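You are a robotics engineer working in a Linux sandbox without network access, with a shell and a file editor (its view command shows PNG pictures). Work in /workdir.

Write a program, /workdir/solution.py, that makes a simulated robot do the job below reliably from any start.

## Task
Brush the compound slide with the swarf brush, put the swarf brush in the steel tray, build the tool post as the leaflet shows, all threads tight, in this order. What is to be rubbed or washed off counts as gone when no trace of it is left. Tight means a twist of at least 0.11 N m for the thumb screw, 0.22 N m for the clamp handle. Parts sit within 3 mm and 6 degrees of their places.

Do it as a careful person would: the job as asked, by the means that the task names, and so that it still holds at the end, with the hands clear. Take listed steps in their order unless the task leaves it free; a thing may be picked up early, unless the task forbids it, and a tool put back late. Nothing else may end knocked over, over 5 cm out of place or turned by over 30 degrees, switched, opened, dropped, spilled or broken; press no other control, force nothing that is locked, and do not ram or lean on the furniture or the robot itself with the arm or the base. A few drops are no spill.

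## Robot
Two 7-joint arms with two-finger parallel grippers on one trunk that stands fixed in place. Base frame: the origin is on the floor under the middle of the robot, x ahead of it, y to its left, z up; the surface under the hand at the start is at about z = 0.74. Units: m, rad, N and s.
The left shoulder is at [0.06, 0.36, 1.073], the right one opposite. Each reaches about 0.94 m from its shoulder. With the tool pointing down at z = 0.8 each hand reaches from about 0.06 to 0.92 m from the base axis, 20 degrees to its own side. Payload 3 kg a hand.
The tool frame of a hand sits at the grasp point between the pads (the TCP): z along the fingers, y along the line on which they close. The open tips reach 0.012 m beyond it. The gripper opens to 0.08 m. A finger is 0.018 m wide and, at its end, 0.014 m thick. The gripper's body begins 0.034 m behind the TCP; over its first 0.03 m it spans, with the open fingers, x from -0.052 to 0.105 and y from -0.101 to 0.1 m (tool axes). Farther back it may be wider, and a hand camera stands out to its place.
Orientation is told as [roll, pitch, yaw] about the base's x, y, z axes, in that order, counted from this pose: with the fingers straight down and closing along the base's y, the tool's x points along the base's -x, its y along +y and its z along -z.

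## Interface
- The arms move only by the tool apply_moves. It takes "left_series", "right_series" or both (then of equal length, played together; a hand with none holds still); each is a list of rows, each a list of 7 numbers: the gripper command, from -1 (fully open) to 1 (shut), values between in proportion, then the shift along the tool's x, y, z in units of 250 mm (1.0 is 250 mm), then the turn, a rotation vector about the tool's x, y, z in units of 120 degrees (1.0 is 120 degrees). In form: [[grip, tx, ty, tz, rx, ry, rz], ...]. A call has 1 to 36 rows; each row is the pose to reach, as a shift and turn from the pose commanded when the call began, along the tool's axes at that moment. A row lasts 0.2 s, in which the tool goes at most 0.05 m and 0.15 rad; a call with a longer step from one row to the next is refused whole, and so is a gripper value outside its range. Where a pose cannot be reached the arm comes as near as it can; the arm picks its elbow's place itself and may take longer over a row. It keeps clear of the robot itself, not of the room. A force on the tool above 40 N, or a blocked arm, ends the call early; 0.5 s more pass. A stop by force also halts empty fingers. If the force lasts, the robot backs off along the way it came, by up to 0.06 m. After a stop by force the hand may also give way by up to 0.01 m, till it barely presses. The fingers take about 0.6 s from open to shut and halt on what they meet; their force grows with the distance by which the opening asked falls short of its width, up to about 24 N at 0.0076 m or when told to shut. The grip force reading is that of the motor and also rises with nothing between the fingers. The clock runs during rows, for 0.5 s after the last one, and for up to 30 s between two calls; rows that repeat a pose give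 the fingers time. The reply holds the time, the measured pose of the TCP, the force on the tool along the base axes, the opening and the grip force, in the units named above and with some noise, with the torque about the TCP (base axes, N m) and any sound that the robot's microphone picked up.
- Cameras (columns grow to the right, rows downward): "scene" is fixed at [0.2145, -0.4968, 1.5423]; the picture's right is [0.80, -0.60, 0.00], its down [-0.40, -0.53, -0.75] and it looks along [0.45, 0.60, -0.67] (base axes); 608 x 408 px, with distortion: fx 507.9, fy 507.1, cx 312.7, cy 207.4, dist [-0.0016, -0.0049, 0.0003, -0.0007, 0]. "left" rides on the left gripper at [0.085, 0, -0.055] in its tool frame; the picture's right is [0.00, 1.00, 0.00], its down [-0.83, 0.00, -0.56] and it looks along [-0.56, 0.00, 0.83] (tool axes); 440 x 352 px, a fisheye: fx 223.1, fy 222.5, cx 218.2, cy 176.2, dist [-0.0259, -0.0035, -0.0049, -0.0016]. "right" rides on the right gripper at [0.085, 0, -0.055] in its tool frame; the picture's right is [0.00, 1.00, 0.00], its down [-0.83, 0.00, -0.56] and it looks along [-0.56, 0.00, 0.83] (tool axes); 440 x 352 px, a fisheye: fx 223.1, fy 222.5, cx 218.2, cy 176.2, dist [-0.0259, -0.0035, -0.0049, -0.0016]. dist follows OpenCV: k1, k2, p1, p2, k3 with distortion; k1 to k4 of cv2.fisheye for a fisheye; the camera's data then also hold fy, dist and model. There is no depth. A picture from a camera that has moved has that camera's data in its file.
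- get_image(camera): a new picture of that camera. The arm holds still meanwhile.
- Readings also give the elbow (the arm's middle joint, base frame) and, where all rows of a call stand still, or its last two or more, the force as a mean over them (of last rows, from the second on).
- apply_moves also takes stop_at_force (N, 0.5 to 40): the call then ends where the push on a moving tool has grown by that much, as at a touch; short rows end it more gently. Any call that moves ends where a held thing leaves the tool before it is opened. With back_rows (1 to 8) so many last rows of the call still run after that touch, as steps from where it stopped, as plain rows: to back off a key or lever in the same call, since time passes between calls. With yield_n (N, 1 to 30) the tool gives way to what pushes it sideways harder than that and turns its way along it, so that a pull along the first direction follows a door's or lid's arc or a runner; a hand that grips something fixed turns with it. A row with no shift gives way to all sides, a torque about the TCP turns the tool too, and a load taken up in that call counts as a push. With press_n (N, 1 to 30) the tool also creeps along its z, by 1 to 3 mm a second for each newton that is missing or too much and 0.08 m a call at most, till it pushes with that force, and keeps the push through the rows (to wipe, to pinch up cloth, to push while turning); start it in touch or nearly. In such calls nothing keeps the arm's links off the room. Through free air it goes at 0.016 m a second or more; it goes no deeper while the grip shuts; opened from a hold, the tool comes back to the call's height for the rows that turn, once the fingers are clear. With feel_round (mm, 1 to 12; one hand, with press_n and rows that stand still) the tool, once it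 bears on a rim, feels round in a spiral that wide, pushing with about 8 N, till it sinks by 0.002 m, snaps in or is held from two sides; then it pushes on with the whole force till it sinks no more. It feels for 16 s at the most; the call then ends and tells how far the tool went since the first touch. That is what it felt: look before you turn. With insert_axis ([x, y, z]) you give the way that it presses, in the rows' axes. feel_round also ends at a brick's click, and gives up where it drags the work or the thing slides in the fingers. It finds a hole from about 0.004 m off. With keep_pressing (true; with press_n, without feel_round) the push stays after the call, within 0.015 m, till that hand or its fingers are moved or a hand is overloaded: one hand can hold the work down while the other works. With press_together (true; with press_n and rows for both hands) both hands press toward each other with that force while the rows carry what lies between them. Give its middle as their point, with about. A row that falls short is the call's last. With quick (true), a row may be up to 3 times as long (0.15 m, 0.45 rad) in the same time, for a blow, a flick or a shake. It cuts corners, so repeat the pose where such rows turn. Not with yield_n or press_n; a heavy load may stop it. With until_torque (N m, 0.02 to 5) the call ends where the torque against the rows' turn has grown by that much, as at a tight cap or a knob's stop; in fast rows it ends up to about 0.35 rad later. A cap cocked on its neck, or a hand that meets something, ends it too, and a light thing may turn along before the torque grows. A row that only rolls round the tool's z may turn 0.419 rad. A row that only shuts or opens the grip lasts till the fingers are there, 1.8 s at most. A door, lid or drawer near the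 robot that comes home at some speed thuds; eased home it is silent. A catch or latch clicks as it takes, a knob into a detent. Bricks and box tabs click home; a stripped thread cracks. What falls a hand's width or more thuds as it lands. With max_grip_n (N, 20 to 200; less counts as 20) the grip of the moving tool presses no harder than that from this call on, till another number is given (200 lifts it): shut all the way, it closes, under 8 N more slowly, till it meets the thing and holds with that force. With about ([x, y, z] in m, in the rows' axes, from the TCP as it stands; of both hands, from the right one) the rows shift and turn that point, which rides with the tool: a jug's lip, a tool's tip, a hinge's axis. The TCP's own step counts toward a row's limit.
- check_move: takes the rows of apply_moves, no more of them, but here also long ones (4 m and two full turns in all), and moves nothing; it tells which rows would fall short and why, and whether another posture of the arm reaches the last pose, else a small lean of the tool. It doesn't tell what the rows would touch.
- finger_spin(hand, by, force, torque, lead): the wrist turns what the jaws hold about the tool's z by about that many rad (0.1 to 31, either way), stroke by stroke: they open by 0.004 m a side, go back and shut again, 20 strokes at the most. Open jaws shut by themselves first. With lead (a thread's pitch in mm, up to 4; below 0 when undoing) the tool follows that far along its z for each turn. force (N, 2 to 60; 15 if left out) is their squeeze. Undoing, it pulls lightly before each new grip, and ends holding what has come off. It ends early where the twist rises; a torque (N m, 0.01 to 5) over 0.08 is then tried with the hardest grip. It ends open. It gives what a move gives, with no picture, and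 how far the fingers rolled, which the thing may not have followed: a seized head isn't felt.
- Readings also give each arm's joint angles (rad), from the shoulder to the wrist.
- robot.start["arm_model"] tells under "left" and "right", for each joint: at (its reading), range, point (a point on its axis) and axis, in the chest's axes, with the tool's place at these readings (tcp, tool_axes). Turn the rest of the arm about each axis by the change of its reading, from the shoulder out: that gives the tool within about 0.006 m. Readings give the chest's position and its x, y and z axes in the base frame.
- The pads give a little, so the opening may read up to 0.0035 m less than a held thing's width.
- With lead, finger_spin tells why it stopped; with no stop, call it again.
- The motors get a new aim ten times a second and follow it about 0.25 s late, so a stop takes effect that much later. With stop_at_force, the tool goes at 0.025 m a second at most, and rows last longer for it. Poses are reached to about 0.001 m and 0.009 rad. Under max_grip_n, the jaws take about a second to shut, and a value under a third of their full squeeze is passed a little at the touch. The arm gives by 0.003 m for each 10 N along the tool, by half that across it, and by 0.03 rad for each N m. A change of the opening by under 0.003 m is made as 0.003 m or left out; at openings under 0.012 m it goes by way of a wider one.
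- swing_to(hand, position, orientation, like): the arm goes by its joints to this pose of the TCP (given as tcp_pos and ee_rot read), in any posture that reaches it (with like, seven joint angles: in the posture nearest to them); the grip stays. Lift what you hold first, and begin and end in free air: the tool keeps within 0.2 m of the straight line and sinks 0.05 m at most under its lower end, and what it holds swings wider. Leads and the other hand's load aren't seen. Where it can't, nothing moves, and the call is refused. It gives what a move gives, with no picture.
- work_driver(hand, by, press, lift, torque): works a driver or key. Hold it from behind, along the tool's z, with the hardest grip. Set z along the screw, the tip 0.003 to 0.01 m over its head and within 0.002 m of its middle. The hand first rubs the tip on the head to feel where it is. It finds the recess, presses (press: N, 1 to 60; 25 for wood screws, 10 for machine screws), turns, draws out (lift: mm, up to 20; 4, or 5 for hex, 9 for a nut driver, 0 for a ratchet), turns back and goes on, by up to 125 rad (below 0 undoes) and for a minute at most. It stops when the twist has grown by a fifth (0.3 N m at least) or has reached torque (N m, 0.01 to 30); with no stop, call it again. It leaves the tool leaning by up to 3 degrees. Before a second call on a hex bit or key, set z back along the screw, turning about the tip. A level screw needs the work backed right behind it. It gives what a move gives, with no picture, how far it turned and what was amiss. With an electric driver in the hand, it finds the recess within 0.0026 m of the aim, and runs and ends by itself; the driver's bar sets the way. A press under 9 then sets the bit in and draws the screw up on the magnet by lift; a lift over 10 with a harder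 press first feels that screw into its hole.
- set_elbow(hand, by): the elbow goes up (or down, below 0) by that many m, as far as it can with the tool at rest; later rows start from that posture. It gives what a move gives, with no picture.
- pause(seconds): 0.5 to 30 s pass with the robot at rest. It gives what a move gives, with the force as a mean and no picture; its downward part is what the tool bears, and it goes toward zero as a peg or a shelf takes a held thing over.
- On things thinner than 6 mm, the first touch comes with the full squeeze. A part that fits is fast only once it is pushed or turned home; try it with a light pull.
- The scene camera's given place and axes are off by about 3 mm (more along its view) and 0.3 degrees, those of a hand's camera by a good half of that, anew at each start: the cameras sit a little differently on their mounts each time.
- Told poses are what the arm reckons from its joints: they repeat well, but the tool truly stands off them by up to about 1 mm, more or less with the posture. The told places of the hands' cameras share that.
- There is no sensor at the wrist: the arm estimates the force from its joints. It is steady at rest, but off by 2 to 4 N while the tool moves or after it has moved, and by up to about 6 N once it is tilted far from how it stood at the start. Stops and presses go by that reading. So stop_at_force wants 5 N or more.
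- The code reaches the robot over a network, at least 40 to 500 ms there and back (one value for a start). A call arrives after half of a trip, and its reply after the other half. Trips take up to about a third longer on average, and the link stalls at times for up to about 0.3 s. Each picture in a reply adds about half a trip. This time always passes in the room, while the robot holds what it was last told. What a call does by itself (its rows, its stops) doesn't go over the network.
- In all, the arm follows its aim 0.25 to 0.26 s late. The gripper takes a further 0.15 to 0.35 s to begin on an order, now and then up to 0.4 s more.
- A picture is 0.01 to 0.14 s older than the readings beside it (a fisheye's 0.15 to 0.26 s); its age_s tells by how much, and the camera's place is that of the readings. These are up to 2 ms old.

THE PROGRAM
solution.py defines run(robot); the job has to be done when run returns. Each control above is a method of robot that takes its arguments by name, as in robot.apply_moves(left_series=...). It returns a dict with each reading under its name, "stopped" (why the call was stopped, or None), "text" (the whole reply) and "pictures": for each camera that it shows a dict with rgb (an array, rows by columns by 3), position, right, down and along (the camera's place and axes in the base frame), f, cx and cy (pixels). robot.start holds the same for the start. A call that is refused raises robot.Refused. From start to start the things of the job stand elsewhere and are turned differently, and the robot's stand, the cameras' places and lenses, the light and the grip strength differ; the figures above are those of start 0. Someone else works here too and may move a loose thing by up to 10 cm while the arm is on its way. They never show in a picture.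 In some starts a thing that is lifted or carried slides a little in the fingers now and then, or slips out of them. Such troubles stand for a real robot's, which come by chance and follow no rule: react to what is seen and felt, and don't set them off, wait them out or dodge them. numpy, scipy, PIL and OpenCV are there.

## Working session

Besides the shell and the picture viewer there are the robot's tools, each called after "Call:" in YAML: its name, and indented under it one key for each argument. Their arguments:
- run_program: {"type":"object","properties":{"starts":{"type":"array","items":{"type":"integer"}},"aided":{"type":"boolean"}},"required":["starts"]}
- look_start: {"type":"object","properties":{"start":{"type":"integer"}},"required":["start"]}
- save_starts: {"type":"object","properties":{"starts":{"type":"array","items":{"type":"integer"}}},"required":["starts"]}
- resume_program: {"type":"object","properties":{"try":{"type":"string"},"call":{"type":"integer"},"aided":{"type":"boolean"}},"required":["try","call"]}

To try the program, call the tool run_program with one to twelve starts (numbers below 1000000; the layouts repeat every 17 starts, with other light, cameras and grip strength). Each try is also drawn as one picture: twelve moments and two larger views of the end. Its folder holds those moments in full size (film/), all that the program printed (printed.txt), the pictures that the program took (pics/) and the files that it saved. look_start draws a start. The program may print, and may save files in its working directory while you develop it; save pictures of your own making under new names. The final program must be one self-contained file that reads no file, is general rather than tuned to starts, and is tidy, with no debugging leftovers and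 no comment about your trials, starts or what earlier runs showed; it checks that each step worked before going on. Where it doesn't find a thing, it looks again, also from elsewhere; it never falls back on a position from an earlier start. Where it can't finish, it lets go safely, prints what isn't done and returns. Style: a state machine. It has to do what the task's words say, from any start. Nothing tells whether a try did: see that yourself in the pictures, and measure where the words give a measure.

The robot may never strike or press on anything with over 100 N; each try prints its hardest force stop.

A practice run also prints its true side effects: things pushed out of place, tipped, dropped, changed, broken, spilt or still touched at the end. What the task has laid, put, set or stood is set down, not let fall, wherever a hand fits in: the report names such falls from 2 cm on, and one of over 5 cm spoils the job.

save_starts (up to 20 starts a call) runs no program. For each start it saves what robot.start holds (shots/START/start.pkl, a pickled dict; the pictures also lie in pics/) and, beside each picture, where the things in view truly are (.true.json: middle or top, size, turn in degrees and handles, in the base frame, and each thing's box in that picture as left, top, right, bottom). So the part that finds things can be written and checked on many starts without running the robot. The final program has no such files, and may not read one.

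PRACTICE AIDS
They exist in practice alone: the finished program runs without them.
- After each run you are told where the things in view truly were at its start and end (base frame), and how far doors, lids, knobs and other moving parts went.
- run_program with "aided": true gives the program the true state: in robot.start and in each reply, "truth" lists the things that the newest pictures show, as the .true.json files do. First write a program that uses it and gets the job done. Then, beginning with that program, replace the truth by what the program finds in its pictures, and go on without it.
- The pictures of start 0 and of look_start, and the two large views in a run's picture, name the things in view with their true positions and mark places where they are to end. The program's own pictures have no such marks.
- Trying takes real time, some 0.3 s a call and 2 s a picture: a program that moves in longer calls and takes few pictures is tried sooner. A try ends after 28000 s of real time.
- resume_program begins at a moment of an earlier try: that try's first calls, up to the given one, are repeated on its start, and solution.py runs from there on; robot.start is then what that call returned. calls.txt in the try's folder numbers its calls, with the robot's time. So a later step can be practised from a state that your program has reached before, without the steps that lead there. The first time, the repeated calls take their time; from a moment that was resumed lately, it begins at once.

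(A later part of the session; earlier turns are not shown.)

```bash
cd /workdir; cat src/k*
```

```text
# ---------------------------------------------------------------- taking, placing and turning

SURVEY_LANES = {'left': (260, 130, 0), 'right': (-390, -260, -130)}
PITCH, MOST_TWIST, LEVER_FORCE, CLAMPING_TURN = 1.5, 0.6, 12, 48
# Where else to try when a part lands on a rim: along the line of sight, which is less sure, and across it.
PECKS = np.array(sorted(((1.15 * (x + y % 2 / 2), y) for x in range(-6, 7) for y in range(-3, 4)),
                        key=lambda at: np.hypot(at[0], 1.4 * at[1]))[1:61])
# What tilts in the fingers once it has landed on a rim, and is then best laid down flat.
FLIMSY = (WASHER,)
# How far from the board's middle a thing that slips from the fingers is still safe from the table's edge.
INLAND = np.array([95, 330])


def spiral(hand, middle, angle, pitch=0.0, pace=21):
    """Poses that turn the hand clockwise about the vertical through a point, sinking by the pitch for each turn."""
    angles = np.linspace(0, angle, int(abs(angle) // (pace if hand[2, 2] < -0.9999 else min(pace, 8))) + 2)[1:]
    return [shift(z=-pitch * part / 360) @ twirled(hand, middle, -part) for part in angles]


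def clockwise(first, second):
    """The angle, from -90 on, by which the second direction lies clockwise of the first when seen from above."""
    return (np.degrees(np.arctan2(first[1], first[0]) - np.arctan2(second[1], second[0])) + 90) % 360 - 90


class Worker:
    """Works on the bench with one arm at a time, while the other one waits aside."""

    def __init__(self, robot):
        self.arms = [Arm(robot, 'left'), Arm(robot, 'right')]
        self.out, self.bench = list(self.arms), None

    def park(self, arm):
        if arm in self.out:
            terrain = self.bench.terrain(arm.load) if self.bench else Terrain(arm.pose[:3, 3], [])
            arm.travel(shift(470, 500 if arm.side == 'left' else -500, 1060) @ DOWN, terrain, 60)
            self.out.remove(arm)

    def use(self, arm):
        for other in self.arms:
            if other is not arm:
                self.park(other)
        self.out = [arm]

    def look(self, arm):
        view = arm.view()
        view.expect(self.bench.scene())
        return view

    def look_from(self, arm, pose):
        """A view from this pose, or from one higher up and nearer the shoulder where that is needed."""
        inward, terrain = unit((arm.chain.points[0] - pose[:3, 3]) * (1, 1, 0)), self.bench.terrain(arm.load)
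        poses = np.array([arm.raised(shift(*inward * way) @ pose, terrain) for way in range(0, 200, 20)])
        arm.travel(poses[np.argmin(arm.chain.solve(poses)[1] + 0.25 * np.arange(len(poses)))], terrain, 60)
        return self.look(arm)

    def look_around(self, aside):
        """Views of the whole bench from its near and from its far side, with their lanes shifted aside."""
        views = []
        for arm in sorted(self.arms, key=lambda arm: arm not in self.out):
            self.use(arm)
            arm.set_opening(WIDE_OPEN)
            lanes = SURVEY_LANES[arm.side]
            poses = [shift(-85, y + aside, 135) @ DOWN for y in lanes]
            poses += [shift(17, y + aside, 130) @ turn('y', -15) @ turn('z', 180) @ DOWN for y in lanes[::-1]]
            views += [self.look_from(arm, self.bench.board.pose @ pose) for pose in poses]
        return views

    def look_over(self, arm, hand):
        """Views of what is before the hand at this pose: from above on either side, and from close by."""
        side = np.sign(dot(hand[:3, 1], arm.pose[:3, 3] - hand[:3, 3]) + 1e-9)
        poses = [shift(z=80) @ hand @ shift(y=80 * way) for way in (side, -side)]
        return [self.look_from(arm, pose) for pose in poses + [shift(z=25) @ hand @ shift(z=-BACK_OFF)]]

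    def locate(self, thing, views):
        if not confirm(self.bench, thing, views):
            raise Setback(f'the {thing.kind.name} is no longer where it was')

    def locate_below(self, arm, thing, view):
        """Locate a thing in this view, or else from higher up."""
        above = shift(z=70) @ arm.pose
        for way in (0, 70, -70):
            if confirm(self.bench, thing, [view]):
                return
            view = self.look_from(arm, above @ shift(y=way))
        self.locate(thing, [view])

    def close_in(self, thing, route):
        """Look at the thing closely, following it if it lies otherwise than was thought; returns the pick."""
        views, sure = [], False
        while (pick := route.pick(thing)) and not sure and len(views) < 9:
            self.use(pick.arm)
            pick.arm.set_opening(max(pick.opening, 40))
            views += self.look_over(pick.arm, pick.hand)
            sure = confirm(self.bench, thing, views[-3:])
            if not sure and not find_nearby(self.bench, thing, views):
                break
        if pick and sure:
            return pick
        self.bench.things.remove(thing)
        self.bench.mirages.append(thing)
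        raise Setback(f'the {thing.kind.name} ' + ('is not where it was seen' if pick else 'cannot be got at'))

    def take(self, thing, route):
        """Grip the thing and lift it clear; returns the arm that holds it."""
        pick = self.close_in(thing, route)
        arm = pick.arm
        self.reach(arm, pick.hand, pick.opening)
        if pick.drag is not None:
            self.drag(arm, thing, pick.drag)
            raise Setback(f'the {thing.kind.name} had to be drawn into the open')
        arm.set_opening(0)
        trace('grip', thing.kind.name, arm.opening, 'for', pick.width, arm.force)
        missed = point_in(inv(arm.pose), pick.hand[:3, 3]) * (1, 0, 1)
        arm.square = arm.holds(pick.width)
        askew = arm.opening > 3 and abs(arm.opening - pick.width) < 8
        if not (arm.square or askew and arm.feel(shift(z=6) @ arm.pose, 2, 16)):
            raise Setback(f'the {thing.kind.name} is not between the fingers as meant')
        arm.load, arm.width = thing, pick.width if arm.square else arm.opening + 1
        arm.hold = arm.grasped = shift(*missed) @ pick.hold
        self.lift(arm, route.terrain)
        self.feel_load(arm)
        return arm

    def lift(self, arm, terrain):
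        """Raise the load clear of everything; from near the table's edge it goes in over the board on its way up."""
        board, start = self.bench.board.pose, shift(z=12) @ arm.pose
        place = point_in(inv(board), arm.load.place)[:2]
        inward, shares = board[:3, :2] @ (place.clip(-INLAND, INLAND) - place), np.arange(0, 1, 0.1)
        needed = arm.clear_heights(np.array([shift(*inward * share) @ start for share in shares]), terrain, 4) - start[2, 3]
        end = arm.raised(shift(*inward) @ start, terrain, max(needed.max(), 8))
        rise = ((needed - shares * (end - start)[2, 3]) / (1 - shares)).max()
        arm.move(shift(z=max(rise, 0)) @ start, end, stride=12, slack=20)

    def drag(self, arm, thing, way):
        """Press the shut fingertips lightly on a thing and draw it along."""
        arm.feel(shift(z=-12) @ arm.pose, 0.7)
        pressed = shift(z=-1.5) @ arm.pose
        arm.play([pressed] * 2 + between(pressed, shift(*way) @ pressed, 3), stop_at_force=3 * TOUCH)
        trace('dragged', arm.stopped, (arm.pose - pressed)[:3, 3], arm.force)
        thing.pose = shift(*way) @ thing.pose
        self.let_go(arm, 0)

    def reach(self, arm, hand, opening):
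        """Bring the opened fingers in along their length."""
        self.use(arm)
        before, terrain = hand @ shift(z=-BACK_OFF), self.bench.terrain()
        arm.set_opening(opening)
        arm.travel(arm.raised(before, terrain), terrain, 20)
        arm.move(before, stride=20)
        arm.feel(hand, 3, TOUCH + 2)
        trace('reached', arm.stopped or '', point_in(inv(arm.pose), hand[:3, 3]))
        if arm.short_of(hand) > 2.5:
            raise Setback('the fingers do not get round the thing')

    @staticmethod
    def feel_load(arm):
        if abs(arm.opening + 1 - arm.width) > 4:
            raise Setback(f'the {arm.load.kind.name} has slipped in the fingers')

    def check_load(self, arm):
        """Make sure that the load is still held, and see how; returns the view."""
        self.feel_load(arm)
        view = self.look(arm)
        check_hold(self.bench, arm, view)
        return view

    def carry(self, arm, route):
        """Bring the load over the place where it is best put, and make sure of both; returns the drop."""
        def hand():
            return shift(*drop.place.anchor.pose[:3, :3] @ drop.place.aside) @ drop.pose @ inv(arm.hold)

        drop = route.drop(arm)
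        for _ in range(4):
            planned = hand()
            arm.travel(arm.raised(planned, route.terrain), route.terrain, 20)
            view = self.check_load(arm)
            if drop.place.anchor is not self.bench.board:
                self.locate_below(arm, drop.place.anchor, view)
            change = step_between(planned, hand())
            if norm(change[:3]) < 3 and norm(change[3:]) < 0.08:
                return drop
            drop = route.drop(arm)
        raise Setback(f'the {arm.load.kind.name} does not keep still in the fingers')

    def bring(self, thing, goal, doubt):
        """Take a thing to its goal, by way of stops if need be; returns the arm, which still holds it, and the drop."""
        for _ in range(4):
            terrain = self.bench.terrain(thing)
            route = Route(thing.kind, goal, self.bench.stops(thing, terrain), terrain, self.arms, doubt)
            arm = next((arm for arm in self.arms if arm.load is thing), None) or self.take(thing, route)
            drop = self.deliver(arm, route)
            if drop.place is goal:
                return arm, drop
            self.leave(arm, drop)
        raise Setback(f'no hold is found to bring the {thing.kind.name} to its place')

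    def deliver(self, arm, route):
        """Carry the load on and, unless it is to work there, let it down; if it misses at first, look once more."""
        drop = self.carry(arm, route)
        if not drop.place.reaches and not self.lower(arm, drop, insist=False):
            drop = self.carry(arm, route)
            self.lower(arm, drop, insist=True)
        return drop

    def lower(self, arm, drop, insist):
        """Let the load down until it bears at its place, feeling for the way in where it catches above that.

        Unless told to insist, it gives up, and tells so, if the load lands on the first rim.
        """
        place, goal = drop.place, drop.pose @ inv(arm.hold)
        start, free = shift(*place.anchor.pose[:3, :3] @ place.aside) @ goal, max(place.catches, default=8) + 7
        arm.move(*(shift(z=height) @ start for height in (max(arm.pose[2, 3] - goal[2, 3], free), free + 12, free)))
        if any(place.aside):
            self.slide_in(arm, shift(z=2.5) @ start, shift(z=2.5) @ goal)
        across = unit(goal[:3, 1] * (1, 1, 0))
        pecks = PECKS[:12] if arm.load.kind in FLIMSY else PECKS
        shifts = iter([shift(*aside) for aside in pecks @ [np.cross(across, UP), across]])
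        twirls = iter([twirled(np.eye(4), drop.pose[:3, 3], way * angle) for angle in (2, 4, 6, 8) for way in (1, -1)])
        aim, jams, home = goal, 0, drop.lift + (3.5 if place.catches else 15)
        while (height := self.sink(arm, aim, place.catches)) > home or drop.run and not self.thread_on(arm, drop.run):
            rims = [catch for catch in place.catches if -6 < height - catch < (np.inf if catch == place.catches[0] else 3)]
            if rims and rims[0] == place.catches[0] and not insist:
                return False
            if rims:
                changes = twirls if place.keyed and rims[0] == place.catches[-1] else shifts
                aim = self.peck(arm, (change @ goal for change in changes), height)
            elif place.catches and (jams := jams + 1) < 5:
                arm.feel(shift(z=max(height - 8, -2)) @ aim, 0.7, 2 * TOUCH)
                trace('pushed', (arm.pose - aim)[:3, 3], arm.force)
            else:
                raise Setback(f'the {arm.load.kind.name} does not go down to its place')
        if place.catches and not drop.run:
            self.check_load(arm)
            off, tilt = norm(arm.load.place - drop.pose[:3, 3]), angle_between(arm.load.pose[:3, 2], drop.pose[:3, 2])
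            if off > drop.lift + 7 or tilt > 20:
                raise Setback(f'the {arm.load.kind.name} has given way in the fingers')
        return True

    @staticmethod
    def slide_in(arm, start, end):
        arm.feel(start, 4)
        arm.feel(end, 1.5)
        trace('slid in', arm.stopped, (arm.pose - end)[:3, 3], arm.force)
        if arm.short_of(end) > 2.5:
            raise Setback(f'the {arm.load.kind.name} does not go into its slot')

    @staticmethod
    def sink(arm, aim, catches):
        """Go down, slowest past the catches, until the load bears or is past the aim; returns the height over that."""
        heights = [arm.pose[2, 3] - aim[2, 3]]
        while heights[-1] > -4:
            heights.append(heights[-1] - (0.7 if any(-3 < heights[-1] - catch < 5 for catch in (*catches, 0)) else 2.2))
        arm.play([shift(z=height) @ aim for height in heights + heights[-1:]], stop_at_force=TOUCH)
        trace('sank', (arm.stopped or 'free')[:18], (arm.pose - aim)[:3, 3], arm.force, arm.opening)
        return arm.pose[2, 3] - aim[2, 3]

    @staticmethod
    def peck(arm, aims, height):
        """Try the aims gently in turn, from a rim at this height; returns the first at which the load goes in."""
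        for aim in aims:
            lifted = shift(z=aim[2, 3] + height + 2 - arm.pose[2, 3]) @ arm.pose
            poses = [lifted] * 2 + [shift(z=height + above) @ aim for above in (2, 2, 0.5, -1, -2.2, -2.2)]
            arm.play(poses, stop_at_force=3 * TOUCH)
            trace('peck', (arm.pose - aim)[:3, 3] - height * UP, arm.force, arm.stopped)
            if arm.pose[2, 3] - aim[2, 3] < height - 1.6:
                return aim
        raise Setback(f'the {arm.load.kind.name} does not find its way in')

    def thread_on(self, arm, run):
        """Turn the load by the run, and tell whether it then withstands a light pull; if not, turn it back."""
        start, middle = arm.pose, arm.load.place
        self.stroke(arm, middle, run)
        lifted = shift(z=5) @ arm.pose
        caught = not arm.feel(lifted, 0.7) and arm.short_of(lifted) > 2.5
        trace('pulled', caught, arm.short_of(lifted), arm.force)
        if not caught:
            arm.move(lifted, shift(z=5) @ start)
        return caught

    @staticmethod
    def let_go(arm, opening):
        arm.set_opening(opening)
        arm.load = None
        arm.move(arm.pose @ shift(z=-BACK_OFF), stride=10, slack=10)

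    def leave(self, arm, drop):
        thing = arm.load
        self.let_go(arm, drop.opening)
        thing.pose = drop.pose

    def lose_load(self, arm):
        """Reckon that what the hand held has fallen straight down, which is where to look for it first."""
        thing, arm.load = arm.load, None
        if thing:
            thing.pose = min(thing.pose, self.bench.terrain(thing).settled(thing.kind, thing.pose[None])[0],
                             key=lambda pose: pose[2, 3])

    def put_away(self, arm, doubt):
        """Set the load down at a stop, or, if it is not held as it should be, by touch on a bare spot."""
        thing, terrain = arm.load, self.bench.terrain(arm.load)
        arm.move(arm.raised(arm.pose, terrain, 10), stride=10, slack=30)
        stops = (self.bench.clearings(thing.kind, terrain) if thing.kind in FLIMSY else []) + self.bench.stops(thing, terrain)
        try:
            if not stops:
                raise Setback(f'no place is found to put the {thing.kind.name}')
            self.feel_load(arm)
            self.leave(arm, self.deliver(arm, Route(thing.kind, stops[0], stops[1:], terrain, self.arms, doubt)))
        except Setback:
            spots = apply(self.bench.board.pose, self.bench.bare_spots(terrain))
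            spot = min(spots, key=lambda spot: norm(spot - arm.chain.points[0]))
            hand = shift(*spot) @ turn('z', heading(arm.pose @ DOWN)) @ DOWN
            arm.travel(arm.raised(hand, terrain, 60), terrain, 20)
            arm.feel(hand, 2.5)
            self.let_go(arm, arm.opening + 12)

    def look_at_swarf(self, arm, vantage, terrain):
        slide = self.bench.the(SLIDE)
        arm.travel(arm.raised(slide.pose @ vantage, terrain), terrain, 60)
        view = self.check_load(arm)
        self.locate(slide, [view])
        view.expect(self.bench.scene())
        return swarf_grain(slide, view)

    @staticmethod
    def sweep(arm, drop, deeper):
        """One bout of strokes to and fro over the swarf."""
        slide, terrain = drop.place.anchor, drop.route.terrain
        middle = shift(z=drop.lift - deeper) @ drop.local @ inv(arm.hold)
        arm.travel(arm.raised(slide.pose @ middle, terrain), terrain, 20)
        arm.move(slide.pose @ middle, stride=10, slack=10)
        arm.move(*[slide.pose @ shift(*corner) @ middle for corner in [*STROKES, (0, 0)]], stride=16, slack=10)
        arm.move(shift(z=40) @ arm.pose, stride=16, slack=20)

    def best_grip(self, part, doubt, threaded=False, by=None):
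        """The cost and the pick of the best grip on a part that is fitted, and how far the part can be turned then."""
        grasps = grasps_of(by or part.kind)
        upright = np.flatnonzero((grasps.poses[:, 2, 2] < -0.78) & (grasps.widths == grasps.widths[0]))
        firm = upright[np.argsort(grasps.costs[upright])[:700]]
        grasps = Grasps(grasps.poses[firm], grasps.widths[firm], grasps.costs[firm])
        place = Place(part, SPINS if threaded else symmetries(part.kind), threaded=threaded)
        table = Table(place, grasps, self.bench.terrain(part), self.arms)
        costs = table.costs[..., :len(symmetries(part.kind))] + (grasps.costs + doubt(*table.costs.shape[:2]))[..., None]
        costs += [[[2 * (arm not in self.out)]] for arm in self.arms]
        cost, index = cheapest(costs)
        opening = np.roll(table.openings[index[1]], -index[2])[:table.runs[index] + 1].min()
        trace('plan stroke', self.arms[index[0]].side, cost, 'tilt', angle_between(table.hands[index[1:]][:3, 2], -UP), 'run', 15 * table.runs[index], 'opening', opening, grasps.poses[index[1]][:3, 3], heading(grasps.poses[index[1]]))
        pick = Pick(self.arms[index[0]], table.hands[index[1:]], opening, inv(grasps.poses[index[1]]), grasps.widths[0])
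        return cost, pick, 15 * table.runs[index]

    def reach_fitted(self, part, doubt, threaded=False, by=None):
        """Bring the fingers round a part that is fitted; returns the pick, and how far the part can be turned then."""
        cost, pick, run = self.best_grip(part, doubt, threaded, by)
        if np.isinf(cost):
            raise Setback(f'no way is found to grip the {part.kind.name}')
        self.reach(pick.arm, pick.hand, pick.opening)
        return pick, run

    def reach_screw(self, screw, doubt):
        """Bring the fingers round a screw to turn it, after a look at the turret, which swivels when screws are turned."""
        pick = self.best_grip(screw, doubt, threaded=True)[1]
        self.use(pick.arm)
        self.locate_below(pick.arm, self.bench.the(TURRET), self.look_from(pick.arm, pick.hand @ shift(z=-BACK_OFF)))
        return self.reach_fitted(screw, doubt, threaded=True)

    @staticmethod
    def grip_anew(pick, part, angle=0.0, snatch=0.0):
        """Take the opened fingers round a part to this angle from the pick, and shut them.

        With a snatch they shut while the hand is already turning on by that much, which bites harder than a steady grip.
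        """
        arm, start = pick.arm, twirled(pick.hand, part.place, -angle)
        here = arm.aim @ arm.offset
        turned = clockwise(pick.hand[:3, 1], here[:3, 1]) - angle
        back = [here, here, *spiral(start, part.place, turned)[::-1], start]
        onward = spiral(start, part.place, snatch, pace=max(snatch / 6.5, 1))
        arm.follow(back + onward, 4, [pick.opening] * len(back) + [0])
        trace('grip', part.kind.name, arm.opening, arm.force)
        if not arm.holds(pick.width):
            raise Setback(f'the {part.kind.name} is not between the fingers as meant')

    @staticmethod
    def stroke(arm, middle, run, twist=MOST_TWIST, pace=21):
        """Turn the hand about a point by the run, or until it is resisted with the twist; returns the angle."""
        start = arm.pose
        arm.play(spiral(start, middle, run, PITCH, pace), until_torque=twist)
        trace('stroke', twist, run, clockwise(start[:3, 1], arm.pose[:3, 1]), 'force', arm.force, 'STOP' if arm.stopped else '')
        return clockwise(start[:3, 1], arm.pose[:3, 1])

    @staticmethod
    def push_lever(pick, handle, angle):
        """Push the handle's ball on by the angle with one finger; returns the twist (N m) that this took.

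        The force readings hold only while the arm rests, so the push is told from how they change as the fingers open.
        """
        arm = pick.arm
        arm.set_opening(pick.width)
        free = arm.play(spiral(arm.aim @ arm.offset, handle.place, angle, PITCH, 1.5), stop_at_force=LEVER_FORCE)
        pushing = arm.force
        arm.set_opening(pick.opening)
        lever = (arm.pose[:3, 3] - handle.place) / 1000
        trace('lever', free, clockwise(pick.hand[:3, 1], arm.pose[:3, 1]), 'twist', np.cross(lever, pushing - arm.force)[2], pushing, arm.force)
        return np.cross(lever, pushing - arm.force)[2] if free else norm(lever[:2]) * (LEVER_FORCE - 4)

    def nudge(self, part, pose, doubt):
        """Grip a fitted part and slide it the little way to this pose, or else just swivel it by one of its screws."""
        handholds = [thing for thing in self.bench.group(part) if thing is part or thing.kind is SCREW]
        held = min(handholds, key=lambda thing: self.best_grip(thing, doubt)[0] + 3 * (thing is not part))
        if held is not part:
            pose = shift(*part.place - pose[:3, 3]) @ pose
        pick, _ = self.reach_fitted(held, doubt)
        self.grip_anew(pick, held)
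        pick.arm.feel(pose @ inv(part.pose) @ pick.hand, 1, 2 * TOUCH)
        self.bench.move(part, pose)
        self.let_go(pick.arm, pick.opening)

    def look_at_post(self):
        """Views of the tool post from the near side, by the arm that is at work."""
        arm, middle = self.out[0], self.bench.the(TURRET).place
        arm.set_opening(WIDE_OPEN)
        return [self.look_from(arm, shift(*middle + (-30, way, 110)) @ turn('z', -way / 2) @ DOWN) for way in (70, 0, -70)]
```

```bash
cd /workdir; cat src/i* src/j*
```

```text
# ---------------------------------------------------------------- what is known of the bench

TIERS = ([TRAY, SLIDE, BRUSH, RED_TOOL, BLUE_TOOL], [TURRET], [HANDLE], [SLEEVE, WASHER, COLLAR, PIN] + [SCREW] * 4)
SWARF = np.array([-63.0, 0, 0])
BRUSH_TIP, BRUSH_SLOPE, BRUSH_DIP, DIPS = (98, 0, -6), 30, 13, (0, 0, 3, 6, 9, 9)
STROKES = [(lane, way) for lane, way in zip((0, 0, -9, -9, 9, 9, 0, 0), (25, -25) * 4)]


@dataclass(eq=False)
class Seat:
    """Where a part belongs, in the frame of the thing that carries it, and how it gets there.

    A threaded part stops short of its seat, and takes about so many turns to reach the twist (N m) that it needs.
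    """
    kind: Kind
    carrier: Kind
    pose: np.ndarray
    catches: tuple = ()
    aside: float = 0.0
    short: float = 0.0
    turns: float = 0.0
    twist: float = 0.0


SEATS = [
    Seat(PIN, SLIDE, shift(*PIN_HOLE, -2), (12.5,)),
    Seat(SLEEVE, SLIDE, shift(z=20.5), (70.5,)),
    Seat(TURRET, SLIDE, shift(z=21), (70.5, 41, 8.5)),
    Seat(RED_TOOL, TURRET, shift(-22.5, 0, -4) @ turn('z', 90), aside=-18),
    Seat(BLUE_TOOL, TURRET, shift(22.5, 0, -4) @ turn('z', -90), aside=18),
    *(Seat(SCREW, TURRET, shift(*at, 37.7), (14,), short=5, turns=4, twist=0.11) for at in SCREW_HOLES),
    Seat(WASHER, SLIDE, shift(z=44), (25.5,), short=3),
    Seat(COLLAR, SLIDE, shift(z=53), (24.5,)),
    Seat(HANDLE, SLIDE, shift(z=78), (3.6,), short=7.4, turns=4, twist=0.22),
]


class Bench:
    """The board, the leaflet and the loose things.

    Fitted holds the parts that sit in their seats, and mirages what was not there on a closer look.
    """

    def __init__(self, board, leaflet):
        self.board, self.leaflet = board, leaflet
        self.things, self.fitted, self.mirages = [], {}, []

    def the(self, kind):
        thing = next((thing for thing in self.things if thing.kind is kind), None)
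        if thing is None:
            raise Setback(f'the {kind.name} is not found')
        return thing

    def spare(self, kind):
        return [thing for thing in self.things if thing.kind is kind and thing not in self.fitted.values()]

    def scene(self, *without):
        fixed = [self.board, Thing(TABLE, self.board.pose), self.leaflet]
        return fixed + [thing for thing in self.things if thing not in without]

    def terrain(self, *without):
        return Terrain(self.board.place, self.scene(*without))

    def seat_pose(self, seat):
        return self.the(seat.carrier).pose @ seat.pose

    def in_tray(self, brush):
        points = apply(inv(self.the(TRAY).pose) @ brush.pose, BRUSH.skin[0])
        return np.all(np.abs(points) < (136, 37, 26))

    def group(self, carrier):
        """A thing with all the parts that are fitted to it."""
        parts = [part for seat, part in self.fitted.items() if seat.carrier is carrier.kind]
        return [carrier] + [thing for part in parts for thing in self.group(part)]

    def whole(self, carrier):
        """A thing and the parts that are fitted to it, as one."""
        group = self.group(carrier)
        if len(group) == 1:
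            return Thing(carrier.kind, carrier.pose)
        shapes = [shape.moved(inv(carrier.pose)) for thing in group for shape in thing.shapes()]
        return Thing(Kind(carrier.kind.name, shapes, 4), carrier.pose)

    def move(self, carrier, pose):
        change = pose @ inv(carrier.pose)
        for thing in self.group(carrier):
            thing.pose = change @ thing.pose

    def goal(self, seat):
        """The place for a part to be let down to, which for a threaded one is where the thread begins."""
        turns = SPINS if seat.twist else symmetries(seat.kind)
        poses = shift(z=seat.short) @ seat.pose @ turns
        return Place(self.the(seat.carrier), poses, seat.catches, aside=(seat.aside, 0, 0),
                     keyed=seat.kind is TURRET, threaded=seat.kind is HANDLE)

    def sweep(self, terrain):
        """The place of the brush in the middle of the swarf, in each heading that keeps its strokes off all else."""
        slide, corners = self.the(SLIDE), tuple((x, y, -DIPS[-1]) for x, y in STROKES[2:6])
        poses = shift(*SWARF - BRUSH_DIP * UP) @ SPINS @ turn('y', BRUSH_SLOPE) @ inv(shift(*BRUSH_TIP))
        points = np.concatenate([apply(slide.pose @ shift(*corner) @ poses, BRUSH.skin[0]) for corner in corners], 1)
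        clear = room_for(points + DIPS[-1] * UP, terrain, [7], [-BRUSH_DIP - 2]) > 0
        return Place(slide, poses[clear & (np.abs(poses[:, 0, 0]) < 0.3)], reaches=corners, then=self.tray_place())

    def tray_place(self):
        return Place(self.the(TRAY), shift(z=11) @ SPINS[::12])

    def stands(self, thing):
        """The free holes, pegs and bars for a thing."""
        others = [other.place for other in self.things if other is not thing]
        catches = {SCREW: (15,), PIN: (7.5,), WASHER: (), BRUSH: ()}.get(thing.kind, (8,))
        return [Place(self.board, stand @ (SPINS if thing.kind is HANDLE else symmetries(thing.kind)), catches)
                for stand in STANDS.get(thing.kind, [])
                if all(norm(point_in(self.board.pose, stand[:3, 3]) - other) > 24 for other in others)]

    def bare_spots(self, terrain):
        """The barest spot on either half of the board, in the board's frame."""
        spots = np.dstack([*np.mgrid[-140:141:4.0, -360:361:4.0], np.zeros((71, 181))])
        bare = np.abs(terrain.height(apply(self.board.pose, spots), 2) - self.board.place[2]) < 1
        room = 4 * ndimage.distance_transform_edt(np.pad(bare, 1))[1:-1, 1:-1]
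        merit = np.minimum(room, 55) - 0.15 * np.maximum(spots[..., 0], 0) - 0.03 * np.abs(spots[..., 1])
        return [spots[half][merit[half].argmax()] for half in (spots[..., 1] > 0, spots[..., 1] < 0)]

    def clearings(self, kind, terrain):
        """Places for a thing to rest on the bare spots."""
        places = []
        steady = {SCREW: SCREW.rests[1:2], HANDLE: LYING}.get(kind, kind.rests)
        for spot, rest in itertools.product(self.bare_spots(terrain), steady):
            rolls = SPINS[:1] if rest in (0, *LYING) else SPINS[::12]
            poses = np.concatenate(SPINS[:, None] @ tilted(rest) @ rolls)
            lowest = apply(poses[0], kind.creases[:, 0])[:, 2].min()
            poses = shift(*spot - lowest * UP) @ poses
            poses = poses[room_for(apply(self.board.pose @ poses, kind.skin[0]), terrain, [7], [-1.5]) > 0]
            if len(poses):
                places.append(Place(self.board, poses, bare=True))
        return places

    def stops(self, thing, terrain):
        return self.stands(thing) + self.clearings(thing.kind, terrain)


# ---------------------------------------------------------------- keeping the bench up to date from pictures

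TOOL_PLAY = (3, 3, 1, 0.01, 0.02, 0.05)
SEAT_PLAY = {RED_TOOL: TOOL_PLAY, BLUE_TOOL: TOOL_PLAY, TURRET: (1, 1, 2, 0.02, 0.02, 0.05),
             HANDLE: (0.5, 0.5, 2, 0.02, 0.02, 0.15)}


def find_bench(views):
    """The board and the leaflet, roughly, from pictures taken high above the table."""
    face = block((-140, 140), (-360, 285), (-15, 0), 'board')
    poses = spread_over(range(600, 900, 14), range(-350, 350, 14), 755, range(-16, 17, 4))
    pose, contrast = best_rectangle(views, (1, 1, -2), face, poses)
    board = Thing(BOARD, pose)
    outlined = fit({board: LEVEL, **{view.lens: MOUNT for view in views}}, views, [], (10, 6, 3))
    trace('board', board.place, heading(board.pose), contrast, outlined)
    if contrast < 8:
        raise Setback('the board is not found')
    poses = board.pose @ spread_over(range(150, 300, 12), range(-300, 300, 12), -15, range(-20, 21, 4))
    leaflet = Thing(LEAFLET, best_rectangle(views, (0, 0, 1), LEAFLET.shapes[0], poses)[0])
    fit({leaflet: LEVEL * 2}, views, [board], (10, 6, 3))
    return Bench(board, leaflet)


def calibrate(bench, views, arms):
    """Find how the cameras sit on their mounts, from what is known to lie level, and the fingers before them."""
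    slack = {thing: LEVEL for thing in [bench.board, bench.leaflet] + bench.spare(SLIDE)}
    fit({**slack, **{arm.lens: MOUNT * 1.5 for arm in arms}}, views, bench.scene(), (5, 3, 2) if bench.things else (8, 5, 3, 2))
    for arm in arms:
        offsets = []
        for view in (view for view in views if view.lens is arm.lens):
            told = view.hand.pose @ inv(arm.offset)
            pads, hand = Thing(PADS, told), view.hand
            view.hand = Thing(Kind('hand', HOUSING), told)
            fit({pads: pivoting(pads, told, (1, 1.5, 0.7, 0.001, 0.001, 0.001))}, [view], [])
            view.hand = hand
            offsets.append(point_in(inv(told), pads.place))
        arm.pads = np.median(offsets, 0)
        trace('calibration', arm.side, step_between(np.eye(4), arm.lens.pose) * np.repeat([1, 57.3], 3), 'pads', arm.pads, np.std(offsets, 0))


def confirm(bench, thing, views):
    """Fit a thing anew near where it was; tell whether the views still show it there.

    The slide is fitted without the parts on it, since these have some play.
    """
    whole, others = (Thing(SLIDE, thing.pose), [thing]) if thing.kind is SLIDE else (bench.whole(thing), bench.group(thing))
    scene = bench.scene(*others)
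    for view in views:
        view.expect(scene)
    if support(whole.kind, whole.pose[None], views)[1][0] < 0.01 * norm(whole.kind.skin[1]).sum():
        return True
    if thing in bench.fitted.values():
        offers = [Thing(whole.kind, whole.pose @ turn('z', angle)) for angle in (0, -4, 4)]
        merits = [fit({offer: LEVEL * (0.12, 0.12, 1, 1, 1, 0.15)}, views, scene) for offer in offers]
        outlined, whole = max(merits), offers[np.argmax(merits)]
    elif thing.kind in (SLIDE, TRAY):
        outlined = fit({whole: LEVEL * (0.3, 0.3, 1, 1, 1, 0.1)}, views, scene)
    else:
        outlined = refine(whole, views, scene, bench.terrain(*others), (8, 5, 3, 2))[0]
    share = coloured(whole, views)[1]
    trace('confirm', thing.kind.name, outlined, share, step_between(thing.pose, whole.pose) * np.repeat([1, 57.3], 3))
    seen('confirm', views, [whole], scene)
    if outlined + 0.3 * max(share, -0.6) < (0.55 if len(views) > 1 else 0.45) or outlined < 0.35:
        return False
    bench.move(thing, whole.pose)
    return True


def find_nearby(bench, thing, views):
    """Search for a thing round where it was thought to be; tell whether it is found."""
    found = search([thing.kind], views, bench.scene(thing))
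    trace('refound', [other.place for other in found])
    if not found or norm(found[0].place - thing.place) > 125:
        return False
    thing.pose = found[0].pose
    return True


def track(bench, thing, views):
    """Follow a thing. If it is gone it is forgotten, unless it belongs to the post: that is searched for as a whole."""
    if confirm(bench, thing, nearest_views(views, thing.place + 8 * UP, 4)):
        return
    if thing.kind is SLIDE or thing in bench.fitted.values():
        for whole in search([bench.whole(thing).kind], views, bench.scene(*bench.group(thing))):
            bench.move(thing, whole.pose)
    else:
        bench.things.remove(thing)


def find_things(bench, views, arms):
    """Keep what the views bear out, and search them for all that is missing."""
    for thing in [thing for thing in bench.things if thing.kind is TURRET or thing not in bench.fitted.values()]:
        track(bench, thing, views)
    searches = [(tier, False, bench.mirages) for tier in TIERS] + [(sum(TIERS, []), True, bench.mirages)]
    searches += [(sum(TIERS, []), any_look, ()) for any_look in (False, True) if bench.mirages]
    for tier, any_look, shunned in searches:
        missing = list((Counter(tier) - Counter(thing.kind for thing in bench.things)).elements())
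        if missing:
            bench.things += search(missing, views, bench.scene(), any_look, shunned)
        if SLIDE in missing and not bench.fitted:
            calibrate(bench, views, arms)
    trace('found', len(bench.things), 'missing', [kind.name for kind in Counter(sum(TIERS, [])) - Counter(thing.kind for thing in bench.things)])


def check_hold(bench, arm, view):
    """Find how the load lies between the pads: as it was grasped, unless the view speaks clearly for a slip."""
    load, pads, scene = arm.load, arm.pose @ shift(z=4), bench.scene(arm.load)
    grasped = Thing(load.kind, arm.pose @ arm.grasped)
    view.expect(scene)

    def in_sight(thing):
        return len(find_edges(view, thing, scene + [thing], 2).points)

    def tried(pose, spreads, reaches):
        thing = Thing(load.kind, pose)
        outlined = fit({thing: pivoting(thing, pads, spreads)}, [view], scene, reaches)
        slip = step_between(pads, thing.pose @ inv(grasped.pose) @ pads)
        merit = (outlined - 0.35 + 0.3 * coloured(thing, [view])[1]) * min(in_sight(thing) / (in_sight(grasped) + 1), 1)
        return merit - 0.012 * norm(slip[:3]) - 0.25 * norm(slip[3:]), thing.pose

    slides = [pads @ shift(x, 0, z) @ turn('y', angle) @ inv(pads) @ grasped.pose
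              for x in (-10, -5, 0, 5, 10) for z in (-4, 0, 4, 8) for angle in range(-42, 43, 6)]
    gained, shown = support(load.kind, np.array(slides), [view], 3)
    starts = [grasped.pose, load.pose] + [slides[i] for i in np.argsort(-gained / (shown + shown.mean() + 1e-6))[:3]]
    kept = tried(grasped.pose, (0.3, 0.3, 0.3, 0.005, 0.005, 0.005), (3, 2))
    slid = max((tried(pose, (2, 0.3, 2, 0.01, 0.12, 0.01), (8, 5, 3, 2)) for pose in starts), key=lambda offer: offer[0])
    moved = norm(apply(slid[1] - grasped.pose, load.kind.skin[0])).max()
    if max(kept[0], slid[0]) > 0.15 and in_sight(load) > 7:
        load.pose = (slid if slid[0] > kept[0] + 0.15 and moved > 2.7 else kept)[1]
    trace('hold', load.kind.name, 'points', in_sight(grasped), 'kept', kept[0], 'slid', slid[0], step_between(np.eye(4), inv(pads) @ slid[1] @ inv(grasped.pose) @ pads)[[0, 2, 4]] * (1, 1, 57.3), 'SLID' if load.pose is slid[1] else '', 'opening', arm.opening)
    seen('hold', [view], [load], scene)
    arm.hold = inv(arm.pose) @ load.pose


def misfit(bench, part, seated, views):
    """Fit a part that should sit at one of these poses; tell how far off it is, where 1 is just allowed."""
    scene, whole = bench.scene(*bench.group(part)), bench.whole(part)
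    for view in views:
        view.expect(scene)
    spreads = SEAT_PLAY.get(part.kind, (0.5, 0.5, 2, 0.02, 0.02, 0.05))

    def tried(pose, start):
        found = Thing(whole.kind, pose @ start)
        outlined = fit({found: pivoting(found, pose, spreads)}, views, scene, (8, 5, 3, 2))
        return outlined + 0.3 * coloured(found, views)[1], outlined, found, pose

    starts = [turn('z', angle) for angle in ((0, -4, 4) if part.kind in SEAT_PLAY else (0,))]
    if part.kind in TOOLS:
        strays = spread_over(range(-28, 29, 4), range(-8, 9, 2), 0, range(-15, 16, 3))
        starts.append(strays[np.argmax(support(part.kind, seated[0] @ strays, views, 3)[0])])
    offers = itertools.starmap(tried, itertools.product(seated, starts))
    _, outlined, found, pose = max(offers, key=lambda offer: offer[0])
    off = step_between(pose, found.pose)
    trace('seat', part.kind.name, outlined, coloured(found, views)[1], off * np.repeat([1, 57.3], 3))
    seen('seat', views, [found], scene)
    if outlined < 0.35:
        return np.inf
    bench.move(part, nudged(pose, off * (1, 1, 0, 0, 0, 1)))
    return max(norm(off[:3]) / 3, np.degrees(norm(off[3:5] if part.kind is HANDLE else off[3:])) / 6)


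def swarf_grain(slide, view):
    """The fine light and dark pattern on the part of the slide where the swarf lies, zero where it is hidden."""
    xs, ys = np.mgrid[-46:46:0.7, -40:40:0.7]
    points = apply(slide.pose, SWARF + np.dstack([xs, ys, 0 * xs]))
    pixels = view.project(points)
    shown = sample(view.depth, pixels) > norm(points - view.eye) - 5
    inside = ndimage.binary_erosion(shown, iterations=4) & (np.abs(xs) < 36) & (np.abs(ys) < 30.5)
    light = np.log(sample(view.rgb, pixels).mean(2) + 10) * inside
    fine, coarse = (ndimage.gaussian_filter(light, width) / (ndimage.gaussian_filter(1.0 * inside, width) + 1e-6)
                    for width in (0.8, 2.4))
    swarfed(light, (fine - coarse) * inside)
    return (fine - coarse) * inside


def swarf_left(first, now):
    """The share of its first pattern that is left in the worst quarter of the swarf; what is hidden counts as left."""
    both = (first != 0) & (now != 0)
    quarters = [(xs, ys) for xs in (slice(66), slice(66, None)) for ys in (slice(57), slice(57, None))]
    shares = [(first * now)[part].sum() / (first * first * both)[part].sum() if both[part].sum() > 300 else 1.0
              for part in quarters if np.count_nonzero(first[part]) > 600]
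    trace('swarf left', np.array(shares), [int(both[part].sum()) for part in quarters])
    return max(shares, default=1.0)
```

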